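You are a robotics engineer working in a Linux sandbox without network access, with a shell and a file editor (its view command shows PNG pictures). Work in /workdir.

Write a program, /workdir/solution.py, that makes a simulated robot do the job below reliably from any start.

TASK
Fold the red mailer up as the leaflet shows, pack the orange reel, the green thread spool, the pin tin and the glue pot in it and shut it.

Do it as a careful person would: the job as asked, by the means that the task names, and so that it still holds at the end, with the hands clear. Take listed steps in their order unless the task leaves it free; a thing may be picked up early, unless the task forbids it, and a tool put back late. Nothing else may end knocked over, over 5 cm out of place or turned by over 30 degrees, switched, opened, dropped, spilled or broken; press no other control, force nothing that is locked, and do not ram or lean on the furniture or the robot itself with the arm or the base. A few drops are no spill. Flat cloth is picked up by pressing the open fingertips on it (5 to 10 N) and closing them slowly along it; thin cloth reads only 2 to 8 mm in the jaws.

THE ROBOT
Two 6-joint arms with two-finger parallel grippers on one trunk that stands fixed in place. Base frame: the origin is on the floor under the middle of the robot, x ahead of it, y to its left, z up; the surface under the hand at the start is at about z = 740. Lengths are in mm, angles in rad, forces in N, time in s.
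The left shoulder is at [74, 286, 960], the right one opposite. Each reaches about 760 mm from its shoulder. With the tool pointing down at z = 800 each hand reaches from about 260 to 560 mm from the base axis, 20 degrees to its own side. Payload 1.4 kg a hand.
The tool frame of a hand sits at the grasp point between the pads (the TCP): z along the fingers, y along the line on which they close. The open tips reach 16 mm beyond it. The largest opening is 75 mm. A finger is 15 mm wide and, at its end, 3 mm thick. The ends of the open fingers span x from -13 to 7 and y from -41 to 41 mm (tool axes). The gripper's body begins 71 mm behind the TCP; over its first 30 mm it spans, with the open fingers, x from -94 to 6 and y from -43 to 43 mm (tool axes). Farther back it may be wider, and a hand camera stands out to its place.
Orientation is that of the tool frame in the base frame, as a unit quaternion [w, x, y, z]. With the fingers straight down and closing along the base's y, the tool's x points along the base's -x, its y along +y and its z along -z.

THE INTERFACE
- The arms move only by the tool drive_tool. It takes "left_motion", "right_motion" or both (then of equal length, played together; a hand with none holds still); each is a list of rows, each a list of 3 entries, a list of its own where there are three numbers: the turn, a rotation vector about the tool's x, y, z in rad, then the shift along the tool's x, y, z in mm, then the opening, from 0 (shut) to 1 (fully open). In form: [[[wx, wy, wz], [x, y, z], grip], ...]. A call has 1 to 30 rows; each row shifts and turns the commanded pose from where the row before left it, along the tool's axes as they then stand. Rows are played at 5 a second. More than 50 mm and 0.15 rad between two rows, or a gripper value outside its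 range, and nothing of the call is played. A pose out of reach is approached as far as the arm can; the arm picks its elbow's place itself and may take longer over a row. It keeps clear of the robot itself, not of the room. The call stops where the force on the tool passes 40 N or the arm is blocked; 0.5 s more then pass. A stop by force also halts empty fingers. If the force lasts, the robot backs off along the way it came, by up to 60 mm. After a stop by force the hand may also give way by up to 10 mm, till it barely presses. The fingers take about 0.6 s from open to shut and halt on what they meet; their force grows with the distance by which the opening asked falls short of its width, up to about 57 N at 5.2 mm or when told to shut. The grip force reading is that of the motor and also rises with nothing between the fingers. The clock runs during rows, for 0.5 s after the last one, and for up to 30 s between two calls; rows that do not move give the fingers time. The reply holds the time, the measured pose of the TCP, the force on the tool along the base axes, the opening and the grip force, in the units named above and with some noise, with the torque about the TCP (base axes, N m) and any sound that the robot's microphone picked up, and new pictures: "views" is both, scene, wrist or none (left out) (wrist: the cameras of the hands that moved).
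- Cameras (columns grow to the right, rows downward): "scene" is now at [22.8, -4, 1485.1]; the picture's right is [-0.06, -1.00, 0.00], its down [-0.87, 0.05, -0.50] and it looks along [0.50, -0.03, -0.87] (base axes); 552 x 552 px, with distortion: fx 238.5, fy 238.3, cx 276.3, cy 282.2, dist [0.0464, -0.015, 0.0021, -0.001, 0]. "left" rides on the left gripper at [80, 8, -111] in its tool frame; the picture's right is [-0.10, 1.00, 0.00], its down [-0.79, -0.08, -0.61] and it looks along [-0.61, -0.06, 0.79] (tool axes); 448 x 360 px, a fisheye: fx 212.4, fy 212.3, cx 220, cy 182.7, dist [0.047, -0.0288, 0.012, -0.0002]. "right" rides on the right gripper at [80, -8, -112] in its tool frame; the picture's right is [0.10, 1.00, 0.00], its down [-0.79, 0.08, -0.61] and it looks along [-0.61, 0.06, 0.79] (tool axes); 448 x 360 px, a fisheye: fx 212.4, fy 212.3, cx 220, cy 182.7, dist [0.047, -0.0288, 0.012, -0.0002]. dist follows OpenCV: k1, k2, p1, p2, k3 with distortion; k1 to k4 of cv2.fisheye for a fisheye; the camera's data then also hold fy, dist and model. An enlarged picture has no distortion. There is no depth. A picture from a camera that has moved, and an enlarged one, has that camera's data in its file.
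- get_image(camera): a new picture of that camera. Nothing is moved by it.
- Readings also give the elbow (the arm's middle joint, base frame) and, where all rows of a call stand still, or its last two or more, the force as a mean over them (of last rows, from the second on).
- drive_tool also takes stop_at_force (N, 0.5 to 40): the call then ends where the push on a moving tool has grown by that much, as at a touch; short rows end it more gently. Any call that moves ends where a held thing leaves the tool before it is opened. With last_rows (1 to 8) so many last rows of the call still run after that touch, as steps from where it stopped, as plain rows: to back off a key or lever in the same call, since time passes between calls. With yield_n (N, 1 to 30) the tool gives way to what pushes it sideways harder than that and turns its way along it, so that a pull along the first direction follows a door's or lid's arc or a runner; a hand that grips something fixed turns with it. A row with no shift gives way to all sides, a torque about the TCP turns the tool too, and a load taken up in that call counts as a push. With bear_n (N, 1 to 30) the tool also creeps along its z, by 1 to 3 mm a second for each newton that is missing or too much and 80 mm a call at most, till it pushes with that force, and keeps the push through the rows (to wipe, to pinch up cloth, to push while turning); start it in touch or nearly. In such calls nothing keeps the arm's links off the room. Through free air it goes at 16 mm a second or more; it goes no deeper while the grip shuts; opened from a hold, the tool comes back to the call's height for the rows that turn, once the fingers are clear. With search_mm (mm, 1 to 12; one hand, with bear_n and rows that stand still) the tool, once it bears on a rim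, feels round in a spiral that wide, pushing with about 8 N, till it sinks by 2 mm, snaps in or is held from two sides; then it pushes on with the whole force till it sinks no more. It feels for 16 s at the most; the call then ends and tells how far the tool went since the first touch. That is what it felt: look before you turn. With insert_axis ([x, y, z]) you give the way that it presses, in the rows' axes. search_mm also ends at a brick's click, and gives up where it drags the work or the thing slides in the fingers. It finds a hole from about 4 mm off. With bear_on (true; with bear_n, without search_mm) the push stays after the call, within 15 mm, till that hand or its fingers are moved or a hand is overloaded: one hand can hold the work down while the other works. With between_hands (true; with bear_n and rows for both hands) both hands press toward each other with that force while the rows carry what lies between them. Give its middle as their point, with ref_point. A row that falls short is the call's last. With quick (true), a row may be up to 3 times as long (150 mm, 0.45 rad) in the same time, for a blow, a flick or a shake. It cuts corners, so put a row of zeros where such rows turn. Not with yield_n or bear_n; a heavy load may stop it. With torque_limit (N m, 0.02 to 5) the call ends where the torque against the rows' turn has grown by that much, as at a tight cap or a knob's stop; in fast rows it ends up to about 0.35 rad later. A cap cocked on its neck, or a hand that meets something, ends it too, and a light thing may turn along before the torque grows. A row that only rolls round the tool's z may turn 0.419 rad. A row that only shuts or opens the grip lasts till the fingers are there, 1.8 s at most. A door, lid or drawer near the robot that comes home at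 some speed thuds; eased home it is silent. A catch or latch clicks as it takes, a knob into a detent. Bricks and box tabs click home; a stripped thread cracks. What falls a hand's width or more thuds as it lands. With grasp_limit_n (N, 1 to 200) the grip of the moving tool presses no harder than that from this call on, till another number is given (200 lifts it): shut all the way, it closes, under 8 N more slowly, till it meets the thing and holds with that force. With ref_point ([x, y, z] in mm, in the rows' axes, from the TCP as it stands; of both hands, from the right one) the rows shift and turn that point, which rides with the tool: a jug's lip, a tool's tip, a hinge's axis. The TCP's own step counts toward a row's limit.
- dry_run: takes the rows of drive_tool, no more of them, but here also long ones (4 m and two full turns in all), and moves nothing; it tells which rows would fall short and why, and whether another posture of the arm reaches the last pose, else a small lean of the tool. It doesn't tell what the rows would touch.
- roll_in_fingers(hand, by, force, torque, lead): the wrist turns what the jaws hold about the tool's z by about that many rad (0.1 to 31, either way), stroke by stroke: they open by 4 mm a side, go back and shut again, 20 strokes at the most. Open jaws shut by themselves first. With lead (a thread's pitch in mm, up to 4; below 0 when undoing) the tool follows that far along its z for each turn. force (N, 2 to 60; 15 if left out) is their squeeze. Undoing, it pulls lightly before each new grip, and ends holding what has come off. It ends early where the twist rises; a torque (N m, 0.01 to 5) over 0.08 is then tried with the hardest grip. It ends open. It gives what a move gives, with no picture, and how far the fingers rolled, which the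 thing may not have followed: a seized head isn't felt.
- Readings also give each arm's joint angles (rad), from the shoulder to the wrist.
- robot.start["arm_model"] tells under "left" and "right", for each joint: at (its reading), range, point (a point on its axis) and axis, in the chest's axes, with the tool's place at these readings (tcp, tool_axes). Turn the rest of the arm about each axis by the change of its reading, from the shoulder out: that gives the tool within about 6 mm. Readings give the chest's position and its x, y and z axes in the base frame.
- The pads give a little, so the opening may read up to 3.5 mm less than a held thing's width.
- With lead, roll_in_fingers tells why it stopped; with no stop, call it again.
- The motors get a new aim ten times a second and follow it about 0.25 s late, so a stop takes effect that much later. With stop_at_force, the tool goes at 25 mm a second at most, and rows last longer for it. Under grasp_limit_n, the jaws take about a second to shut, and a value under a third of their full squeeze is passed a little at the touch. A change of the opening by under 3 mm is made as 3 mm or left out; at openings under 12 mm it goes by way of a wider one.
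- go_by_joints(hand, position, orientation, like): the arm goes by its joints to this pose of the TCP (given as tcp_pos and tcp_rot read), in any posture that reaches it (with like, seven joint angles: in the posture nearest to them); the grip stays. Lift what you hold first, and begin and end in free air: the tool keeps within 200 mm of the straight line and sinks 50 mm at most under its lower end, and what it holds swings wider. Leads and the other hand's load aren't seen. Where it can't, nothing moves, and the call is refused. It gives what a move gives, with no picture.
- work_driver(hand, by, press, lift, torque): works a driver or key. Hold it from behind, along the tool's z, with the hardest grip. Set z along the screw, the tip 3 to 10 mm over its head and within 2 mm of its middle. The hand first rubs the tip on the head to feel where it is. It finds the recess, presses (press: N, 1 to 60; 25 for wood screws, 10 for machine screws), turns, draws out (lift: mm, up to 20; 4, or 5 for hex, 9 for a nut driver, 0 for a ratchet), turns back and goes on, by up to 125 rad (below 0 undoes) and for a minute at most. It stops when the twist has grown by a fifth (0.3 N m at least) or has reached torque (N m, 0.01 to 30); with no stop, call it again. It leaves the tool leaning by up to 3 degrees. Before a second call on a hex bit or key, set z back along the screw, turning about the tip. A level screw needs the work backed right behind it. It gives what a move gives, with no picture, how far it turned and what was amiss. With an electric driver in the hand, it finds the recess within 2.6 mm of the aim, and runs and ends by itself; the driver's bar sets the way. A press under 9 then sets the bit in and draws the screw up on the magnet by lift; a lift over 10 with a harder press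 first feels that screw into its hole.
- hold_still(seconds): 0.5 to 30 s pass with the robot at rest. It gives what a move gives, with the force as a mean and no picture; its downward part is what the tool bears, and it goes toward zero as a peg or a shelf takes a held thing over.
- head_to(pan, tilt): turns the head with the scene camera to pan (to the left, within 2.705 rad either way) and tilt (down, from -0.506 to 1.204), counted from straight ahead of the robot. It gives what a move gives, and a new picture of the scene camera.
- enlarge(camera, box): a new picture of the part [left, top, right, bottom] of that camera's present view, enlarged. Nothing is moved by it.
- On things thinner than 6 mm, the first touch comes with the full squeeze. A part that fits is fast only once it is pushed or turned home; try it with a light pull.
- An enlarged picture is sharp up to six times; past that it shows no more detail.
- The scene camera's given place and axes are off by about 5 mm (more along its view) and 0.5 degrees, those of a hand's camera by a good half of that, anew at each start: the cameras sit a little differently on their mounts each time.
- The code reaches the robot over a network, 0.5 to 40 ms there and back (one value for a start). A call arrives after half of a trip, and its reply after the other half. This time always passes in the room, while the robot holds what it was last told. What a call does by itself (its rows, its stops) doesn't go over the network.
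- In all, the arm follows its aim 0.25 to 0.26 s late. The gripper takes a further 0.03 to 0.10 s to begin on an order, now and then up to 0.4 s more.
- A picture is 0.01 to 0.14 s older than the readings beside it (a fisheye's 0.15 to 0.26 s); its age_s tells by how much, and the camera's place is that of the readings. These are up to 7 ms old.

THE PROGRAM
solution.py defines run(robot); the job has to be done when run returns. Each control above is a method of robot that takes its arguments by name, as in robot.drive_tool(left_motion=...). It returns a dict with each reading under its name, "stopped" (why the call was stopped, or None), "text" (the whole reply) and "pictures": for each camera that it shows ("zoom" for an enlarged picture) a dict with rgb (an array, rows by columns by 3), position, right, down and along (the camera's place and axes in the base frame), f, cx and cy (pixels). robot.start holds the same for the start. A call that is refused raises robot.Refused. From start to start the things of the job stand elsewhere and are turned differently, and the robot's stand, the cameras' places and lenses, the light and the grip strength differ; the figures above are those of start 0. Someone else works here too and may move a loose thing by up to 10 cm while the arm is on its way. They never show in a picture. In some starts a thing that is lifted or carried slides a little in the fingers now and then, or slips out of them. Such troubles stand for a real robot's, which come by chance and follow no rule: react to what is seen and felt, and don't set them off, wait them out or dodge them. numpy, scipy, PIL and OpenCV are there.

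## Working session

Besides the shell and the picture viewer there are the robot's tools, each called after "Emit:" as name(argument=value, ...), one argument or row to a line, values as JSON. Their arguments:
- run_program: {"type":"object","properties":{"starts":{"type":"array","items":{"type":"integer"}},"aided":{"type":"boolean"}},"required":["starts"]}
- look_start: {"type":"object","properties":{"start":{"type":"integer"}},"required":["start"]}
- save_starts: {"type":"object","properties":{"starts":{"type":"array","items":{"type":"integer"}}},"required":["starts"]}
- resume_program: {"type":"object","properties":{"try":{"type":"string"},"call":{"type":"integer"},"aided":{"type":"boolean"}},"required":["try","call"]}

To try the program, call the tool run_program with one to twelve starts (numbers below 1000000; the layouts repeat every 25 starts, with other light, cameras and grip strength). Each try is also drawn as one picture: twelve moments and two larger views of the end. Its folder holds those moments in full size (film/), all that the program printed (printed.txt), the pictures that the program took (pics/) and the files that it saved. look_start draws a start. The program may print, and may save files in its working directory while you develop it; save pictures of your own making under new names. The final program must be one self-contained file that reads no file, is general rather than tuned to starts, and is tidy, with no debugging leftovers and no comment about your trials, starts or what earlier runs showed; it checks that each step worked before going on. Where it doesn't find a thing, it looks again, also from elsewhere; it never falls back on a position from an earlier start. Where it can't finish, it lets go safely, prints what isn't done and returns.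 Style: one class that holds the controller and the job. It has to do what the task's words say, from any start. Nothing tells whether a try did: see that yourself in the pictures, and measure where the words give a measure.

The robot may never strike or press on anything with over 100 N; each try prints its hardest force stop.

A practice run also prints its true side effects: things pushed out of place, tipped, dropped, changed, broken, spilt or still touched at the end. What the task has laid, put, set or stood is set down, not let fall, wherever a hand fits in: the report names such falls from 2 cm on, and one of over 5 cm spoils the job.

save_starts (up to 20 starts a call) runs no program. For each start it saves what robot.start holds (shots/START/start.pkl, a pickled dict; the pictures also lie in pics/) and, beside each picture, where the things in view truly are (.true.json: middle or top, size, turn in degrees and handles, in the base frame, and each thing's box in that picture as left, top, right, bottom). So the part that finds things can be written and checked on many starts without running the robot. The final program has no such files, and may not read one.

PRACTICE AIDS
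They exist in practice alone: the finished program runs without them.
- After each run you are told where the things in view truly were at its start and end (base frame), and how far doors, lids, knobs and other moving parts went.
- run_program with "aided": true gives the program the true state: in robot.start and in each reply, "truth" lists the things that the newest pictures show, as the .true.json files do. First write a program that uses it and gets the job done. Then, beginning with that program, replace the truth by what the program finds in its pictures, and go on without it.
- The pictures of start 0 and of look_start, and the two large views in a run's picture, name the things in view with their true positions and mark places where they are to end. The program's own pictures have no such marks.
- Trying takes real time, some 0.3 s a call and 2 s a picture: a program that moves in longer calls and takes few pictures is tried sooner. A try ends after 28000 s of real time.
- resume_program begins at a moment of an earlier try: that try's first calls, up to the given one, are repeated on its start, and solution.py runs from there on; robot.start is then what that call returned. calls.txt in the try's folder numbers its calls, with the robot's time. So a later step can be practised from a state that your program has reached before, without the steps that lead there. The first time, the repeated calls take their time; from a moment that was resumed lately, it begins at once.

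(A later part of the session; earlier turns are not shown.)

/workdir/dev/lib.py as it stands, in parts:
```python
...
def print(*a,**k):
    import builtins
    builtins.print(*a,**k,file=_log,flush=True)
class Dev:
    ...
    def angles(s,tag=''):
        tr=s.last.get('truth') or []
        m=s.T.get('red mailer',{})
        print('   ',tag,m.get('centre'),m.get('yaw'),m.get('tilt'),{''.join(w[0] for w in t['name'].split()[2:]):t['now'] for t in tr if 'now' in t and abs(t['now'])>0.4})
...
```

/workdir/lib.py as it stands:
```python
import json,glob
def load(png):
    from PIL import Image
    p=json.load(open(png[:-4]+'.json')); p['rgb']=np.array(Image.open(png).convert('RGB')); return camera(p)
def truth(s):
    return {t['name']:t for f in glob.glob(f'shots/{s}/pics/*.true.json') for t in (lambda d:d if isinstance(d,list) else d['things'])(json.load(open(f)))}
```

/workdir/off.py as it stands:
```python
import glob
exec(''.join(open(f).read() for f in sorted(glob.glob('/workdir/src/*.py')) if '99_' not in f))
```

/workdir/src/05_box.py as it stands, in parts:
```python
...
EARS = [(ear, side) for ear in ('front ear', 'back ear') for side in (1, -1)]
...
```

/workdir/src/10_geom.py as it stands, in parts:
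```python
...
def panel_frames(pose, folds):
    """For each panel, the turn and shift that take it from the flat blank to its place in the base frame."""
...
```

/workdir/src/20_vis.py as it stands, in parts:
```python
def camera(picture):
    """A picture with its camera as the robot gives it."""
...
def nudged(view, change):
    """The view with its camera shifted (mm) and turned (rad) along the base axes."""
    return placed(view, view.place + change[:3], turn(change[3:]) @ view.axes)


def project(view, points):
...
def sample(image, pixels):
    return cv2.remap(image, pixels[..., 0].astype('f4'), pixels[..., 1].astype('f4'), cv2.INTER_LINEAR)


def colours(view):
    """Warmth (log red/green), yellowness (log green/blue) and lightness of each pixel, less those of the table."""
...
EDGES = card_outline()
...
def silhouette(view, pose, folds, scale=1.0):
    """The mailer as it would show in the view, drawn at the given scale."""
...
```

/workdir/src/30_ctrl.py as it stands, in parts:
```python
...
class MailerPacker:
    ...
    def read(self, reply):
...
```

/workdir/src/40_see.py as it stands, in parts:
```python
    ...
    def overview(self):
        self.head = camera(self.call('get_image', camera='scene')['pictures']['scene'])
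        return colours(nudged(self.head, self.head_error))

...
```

View /workdir/pics/m1.png

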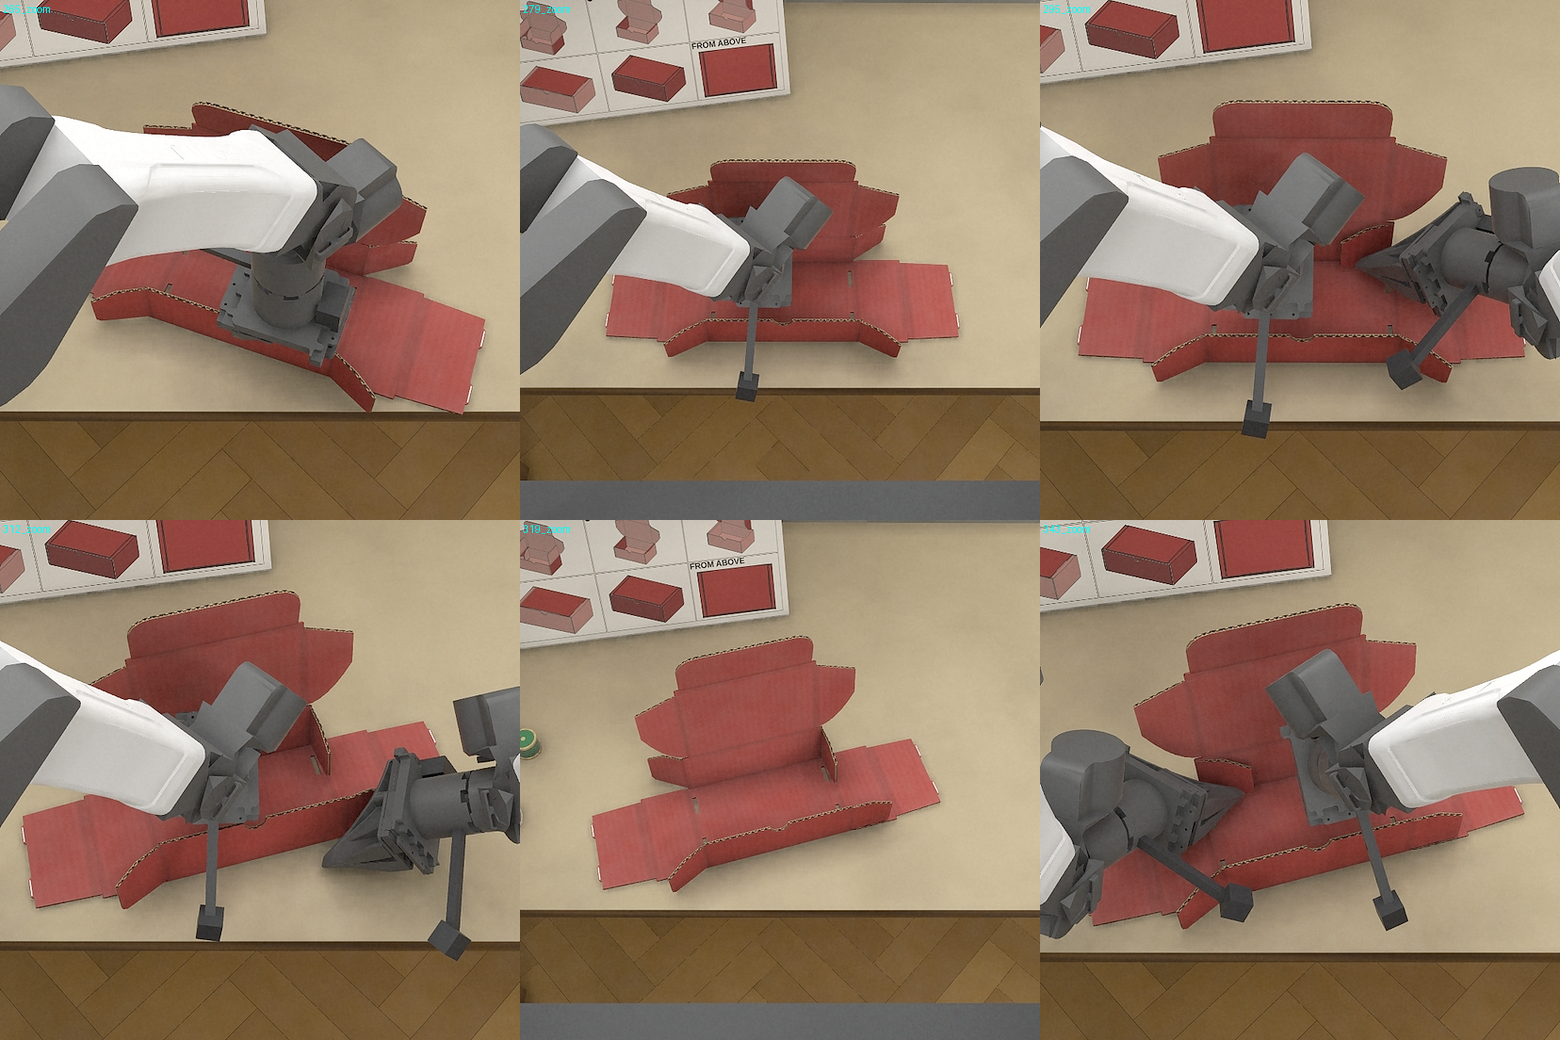

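```bash
cd /workdir/runs/073_start18 && ls pics/*.png | wc -l; ls -l --time-style=full-iso ck_* log.txt film.png | awk '{print $7,$9}' | sort; ls -l --time-style=full-iso pics/*.png | awk '{print substr($7,1,8),$9}' | sed -n '1,200p' | awk 'NR%6==0' | tr '\n' ' '; nproc; uptime; awk '{print $4}' calls.txt | sort | uniq -c
```

```text
72
00:00:00.000000000 film.png
19:07:40.102665554 ck_cal.pkl
19:09:32.710754656 ck_lane.pkl
19:11:09.759655554 ck_B.pkl
19:12:17.418124439 ck_flap.pkl
19:15:51.603967646 ck_walls.pkl
19:17:13.431692867 ck_A.pkl
19:19:50.961567214 ck_ears1.pkl
19:21:17.169563342 log.txt
00:00:00 pics/006_zoom.png 00:00:00 pics/018_left.png 00:00:00 pics/033_zoom.png 00:00:00 pics/045_right.png 00:00:00 pics/058_scene.png 00:00:00 pics/064_zoom.png 00:00:00 pics/090_left.png 00:00:00 pics/141_zoom.png 00:00:00 pics/191_zoom.png 00:00:00 pics/254_zoom.png 00:00:00 pics/295_zoom.png 00:00:00 pics/346_zoom.png 2
 19:24:45 up  8:54,  0 users,  load average: 0.00, 0.00, 0.00
    232 drive_tool
     47 enlarge
     21 get_image
      2 go_by_joints
      1 head_to
```

```bash
cd /workdir/runs; for r in 067* 062* 065* 072* 073*; do ls -l --time-style=full-iso $r/ck_* $r/log.txt $r/solution.py 2>/dev/null | awk '{print substr($7,1,8),$9}' | sort | tr '\n' ' '; echo; done; ls 073_start0; cat /sys/fs/cgroup/cpu.max; free -g | head -2; ps aux --sort=-%cpu | head -5 | cut -c1-200
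```

```text
18:23:57 067_start1/solution.py 18:26:16 067_start1/ck_cal.pkl 18:28:33 067_start1/ck_lane.pkl 18:35:43 067_start1/ck_B.pkl 18:35:43 067_start1/log.txt 
18:23:59 067_start10/solution.py 18:26:17 067_start10/ck_cal.pkl 18:31:47 067_start10/log.txt 
18:24:00 067_start17/solution.py 18:26:12 067_start17/ck_cal.pkl 18:28:30 067_start17/ck_lane.pkl 18:29:02 067_start17/log.txt 
18:24:00 067_start3/solution.py 18:26:30 067_start3/ck_cal.pkl 18:28:49 067_start3/ck_lane.pkl 18:29:24 067_start3/log.txt 
17:38:56 062_start1/solution.py 17:39:39 062_start1/log.txt 
17:38:56 062_start10/solution.py 17:39:28 062_start10/log.txt 
17:38:57 062_start12/solution.py 17:39:29 062_start12/log.txt 
18:03:41 065_start24/solution.py 18:10:12 065_start24/ck_packed.pkl 18:10:12 065_start24/log.txt 
19:03:13 072_start17/solution.py 19:04:25 072_start17/ck_B.pkl 19:04:25 072_start17/log.txt 
19:05:37 073_start0/solution.py 19:07:32 073_start0/ck_cal.pkl 19:09:46 073_start0/ck_lane.pkl 19:11:44 073_start0/ck_B.pkl 19:13:03 073_start0/ck_flap.pkl 19:16:05 073_start0/ck_walls.pkl 19:17:54 073_start0/ck_A.pkl 19:17:54 073_start0/log.txt 
19:05:34 073_start18/solution.py 19:07:40 073_start18/ck_cal.pkl 19:09:32 073_start18/ck_lane.pkl 19:11:09 073_start18/ck_B.pkl 19:12:17 073_start18/ck_flap.pkl 19:15:51 073_start18/ck_walls.pkl 19:17:13 073_start18/ck_A.pkl 19:19:50 073_start18/ck_ears1.pkl 19:21:17 073_start18/log.txt 
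calls.txt
ck_A.pkl
ck_B.pkl
ck_cal.pkl
ck_flap.pkl
ck_lane.pkl
ck_walls.pkl
film
film.png
log.txt
pics
printed.txt
solution.py
               total        used        free      shared  buff/cache   available
Mem:               3           0           3           0           0           3
USER       PID %CPU %MEM    VSZ   RSS TTY      STAT START   TIME COMMAND
agent    10643  7.6  0.0   5684  2728 ?        S    19:24   0:00 bash /dev/fd/3
root     10125  0.4  0.0      0     0 ?        I    18:51   0:08 [kdamond.0]
root         1  0.2  0.3  66252 13920 ?        S<Ll 10:30   1:25 /process_api --firecracker-init --addr 0.0.0.0:2024 --max-ws-buffer-size 32768 --block-local-connections --log-vsock-port 5002 --controcat: /sys/fs/cgroup/cpu.max: No such file or directory
```

```bash
cd /workdir && cat >> src/20_vis.py <<'EOF'

def cut_edges(view, pose, folds, name):
    """Pixels of those cut edges of a panel that face the camera."""
    axes, origin = panel_frames(pose, folds)[name]
    edges = EDGES[name] @ axes.T + origin
    middles = (edges[::2, 0] + edges[1::2, 0]) / 2
    outward, sight = np.cross(edges[::2, 1] - edges[::2, 0], axes[:, 2]), view.place - middles
    facing = (outward * sight).sum(1) / np.linalg.norm(sight, axis=1)
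    return project(view, middles[facing > min(0.6, facing.max() - 0.1)])


def fold_angle(view, pose, folds, name, angles):
    """The angle at which a panel's pale cut edges and its outline best match the view, and how pale those edges are."""
    lines = cv2.morphologyEx(view.tones @ np.array([1, -0.5, 0], 'f4'), cv2.MORPH_BLACKHAT, np.ones((13, 13), 'u1'))
    evidence = cv2.resize(view.card.astype('f4') - view.bare, None, fx=0.5, fy=0.5, interpolation=cv2.INTER_AREA)
    states = [{**folds, name: angle} for angle in angles]
    pale = np.array([sample(lines, cut_edges(view, pose, state, name)[None]).mean() for state in states])
    overlap = np.array([(silhouette(view, pose, state, 0.5) * evidence).sum() for state in states])
    best = np.argmax(pale + 40 * overlap / np.abs(overlap).max())
    return angles[best], pale[best]

EOF
cat >> lib.py <<'EOF'
def shot(run, call):
    """picture of the last enlarge at or before call"""
    import os
    d=glob.glob(f'/workdir/runs/{run}*')[0]
    L=[l.split() for l in open(d+'/calls.txt')]
    L=[l for l in L if l and l[0].isdigit()]
    zs=sorted(glob.glob(d+'/pics/*_zoom.png'))
    en=[int(l[0]) for l in L if l[3]=='enlarge']
    en=en[len(en)-len(zs):]
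    k=max(i for i,c in enumerate(en) if c<=call)
    return zs[k]
def ck(run,name):
    import pickle
    return pickle.load(open(glob.glob(f'/workdir/runs/{run}*/ck_{name}.pkl')[0],'rb'))
EOF
cat > t.py <<'EOF'
exec(open('off.py').read()); exec(open('lib.py').read())
import time
for run,name in (('073_start18','walls'),('073_start18','A'),('073_start18','ears1'),('042','A'),('045','ears'),('048','side1'),('051','sides'),('055','wings'),('065','packed')):
    s=ck(run,name); f=shot(run,s['calls']); v=colours(nudged(load(f),s['head_error']))
    folds=dict(s['folds']); t0=time.time(); out=[]
    for n,a in [('front',np.arange(60,112,1.))]+[(e,np.arange(-60,121,2.)) for e in EARS]+[(('wing',k),np.arange(-20,131,2.)) for k in (1,-1)]:
        ang,p=fold_angle(v,s['pose'],folds,n,a); out.append(f'{n}:{ang:.0f}({p:.2f})')
        if n=='front': folds[n]=ang
    print(run,name,f[-14:],'back',round(folds['back']),' '.join(out).replace("'",""),round(time.time()-t0,1))
    print('    true',{k[11:]:round(t['now']) for k,t in s['truth'].items() if 'now' in t and any(w in k for w in ('ear','front','back','wing'))})
EOF
python3 t.py
```

```text
073_start18 walls s/250_zoom.png back 94 front:80(0.01) (front ear, 1):-26(0.01) (front ear, -1):120(0.06) (back ear, 1):-28(0.02) (back ear, -1):-32(0.47) (wing, 1):6(0.47) (wing, -1):128(0.09) 0.8
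    true {'left lid wing': 0, 'left back ear': -36, 'back wall': 95, 'left front ear': -26, 'right lid wing': 0, 'right back ear': -36, 'right front ear': -26, 'front wall': 77}
073_start18 A s/272_zoom.png back 89 front:90(0.69) (front ear, 1):-26(0.63) (front ear, -1):-26(0.59) (back ear, 1):-38(0.18) (back ear, -1):-38(0.15) (wing, 1):10(0.01) (wing, -1):8(0.00) 0.8
    true {'left lid wing': 0, 'left back ear': -36, 'back wall': 89, 'left front ear': -26, 'right lid wing': 0, 'right back ear': -36, 'right front ear': -26, 'front wall': 89}
073_start18 ears1 s/320_zoom.png back 89 front:92(0.67) (front ear, 1):2(0.56) (front ear, -1):-26(0.61) (back ear, 1):86(0.28) (back ear, -1):-48(0.24) (wing, 1):-20(0.02) (wing, -1):-18(0.03) 0.9
    true {'left lid wing': 0, 'left back ear': -36, 'back wall': 81, 'left front ear': -26, 'right lid wing': 0, 'right back ear': 87, 'right front ear': 1, 'front wall': 92}
042 A s/194_zoom.png back 88 front:89(0.64) (front ear, 1):-20(0.49) (front ear, -1):-20(0.53) (back ear, 1):-40(0.13) (back ear, -1):-38(0.13) (wing, 1):-4(0.00) (wing, -1):-2(0.00) 0.9
    true {'right front ear': -21, 'left front ear': -20, 'left back ear': -36, 'left lid wing': 0, 'front wall': 88, 'back wall': 86, 'right back ear': -36, 'right lid wing': 0}
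045 ears s/289_zoom.png back 88 front:84(0.73) (front ear, 1):92(0.60) (front ear, -1):88(0.54) (back ear, 1):88(0.24) (back ear, -1):86(0.26) (wing, 1):-18(0.01) (wing, -1):-20(0.01) 0.7
    true {'right front ear': 90, 'left front ear': 89, 'left back ear': 87, 'left lid wing': 0, 'front wall': 83, 'back wall': 81, 'right back ear': 86, 'right lid wing': 0}
048 side1 s/361_zoom.png back 88 front:89(0.40) (front ear, 1):106(0.19) (front ear, -1):94(0.55) (back ear, 1):92(0.02) (back ear, -1):86(0.24) (wing, 1):-8(0.00) (wing, -1):16(0.00) 1.1
    true {'right front ear': 90, 'left front ear': 89, 'left back ear': 87, 'left lid wing': 0, 'front wall': 91, 'back wall': 89, 'right back ear': 90, 'right lid wing': 0}
051 sides s/453_zoom.png back 88 front:92(0.83) (front ear, 1):120(0.14) (front ear, -1):112(0.12) (back ear, 1):100(0.05) (back ear, -1):120(0.05) (wing, 1):6(0.01) (wing, -1):6(0.00) 1.2
    true {'right front ear': 90, 'left front ear': 90, 'left back ear': 90, 'left lid wing': 0, 'front wall': 90, 'back wall': 89, 'right back ear': 90, 'right lid wing': 0}
055 wings s/513_zoom.png back 88 front:91(0.87) (front ear, 1):120(0.17) (front ear, -1):104(0.12) (back ear, 1):94(0.26) (back ear, -1):100(0.24) (wing, 1):96(0.01) (wing, -1):96(0.02) 1.2
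    true {'right front ear': 90, 'left front ear': 90, 'left back ear': 90, 'left lid wing': 92, 'front wall': 90, 'back wall': 89, 'right back ear': 90, 'right lid wing': 91}
065 packed s/660_zoom.png back 88 front:91(0.48) (front ear, 1):112(0.16) (front ear, -1):106(0.17) (back ear, 1):92(0.27) (back ear, -1):102(0.29) (wing, 1):96(0.02) (wing, -1):98(0.01) 1.2
    true {'right front ear': 90, 'left front ear': 90, 'left back ear': 90, 'left lid wing': 91, 'front wall': 90, 'back wall': 89, 'right back ear': 90, 'right lid wing': 91}
```

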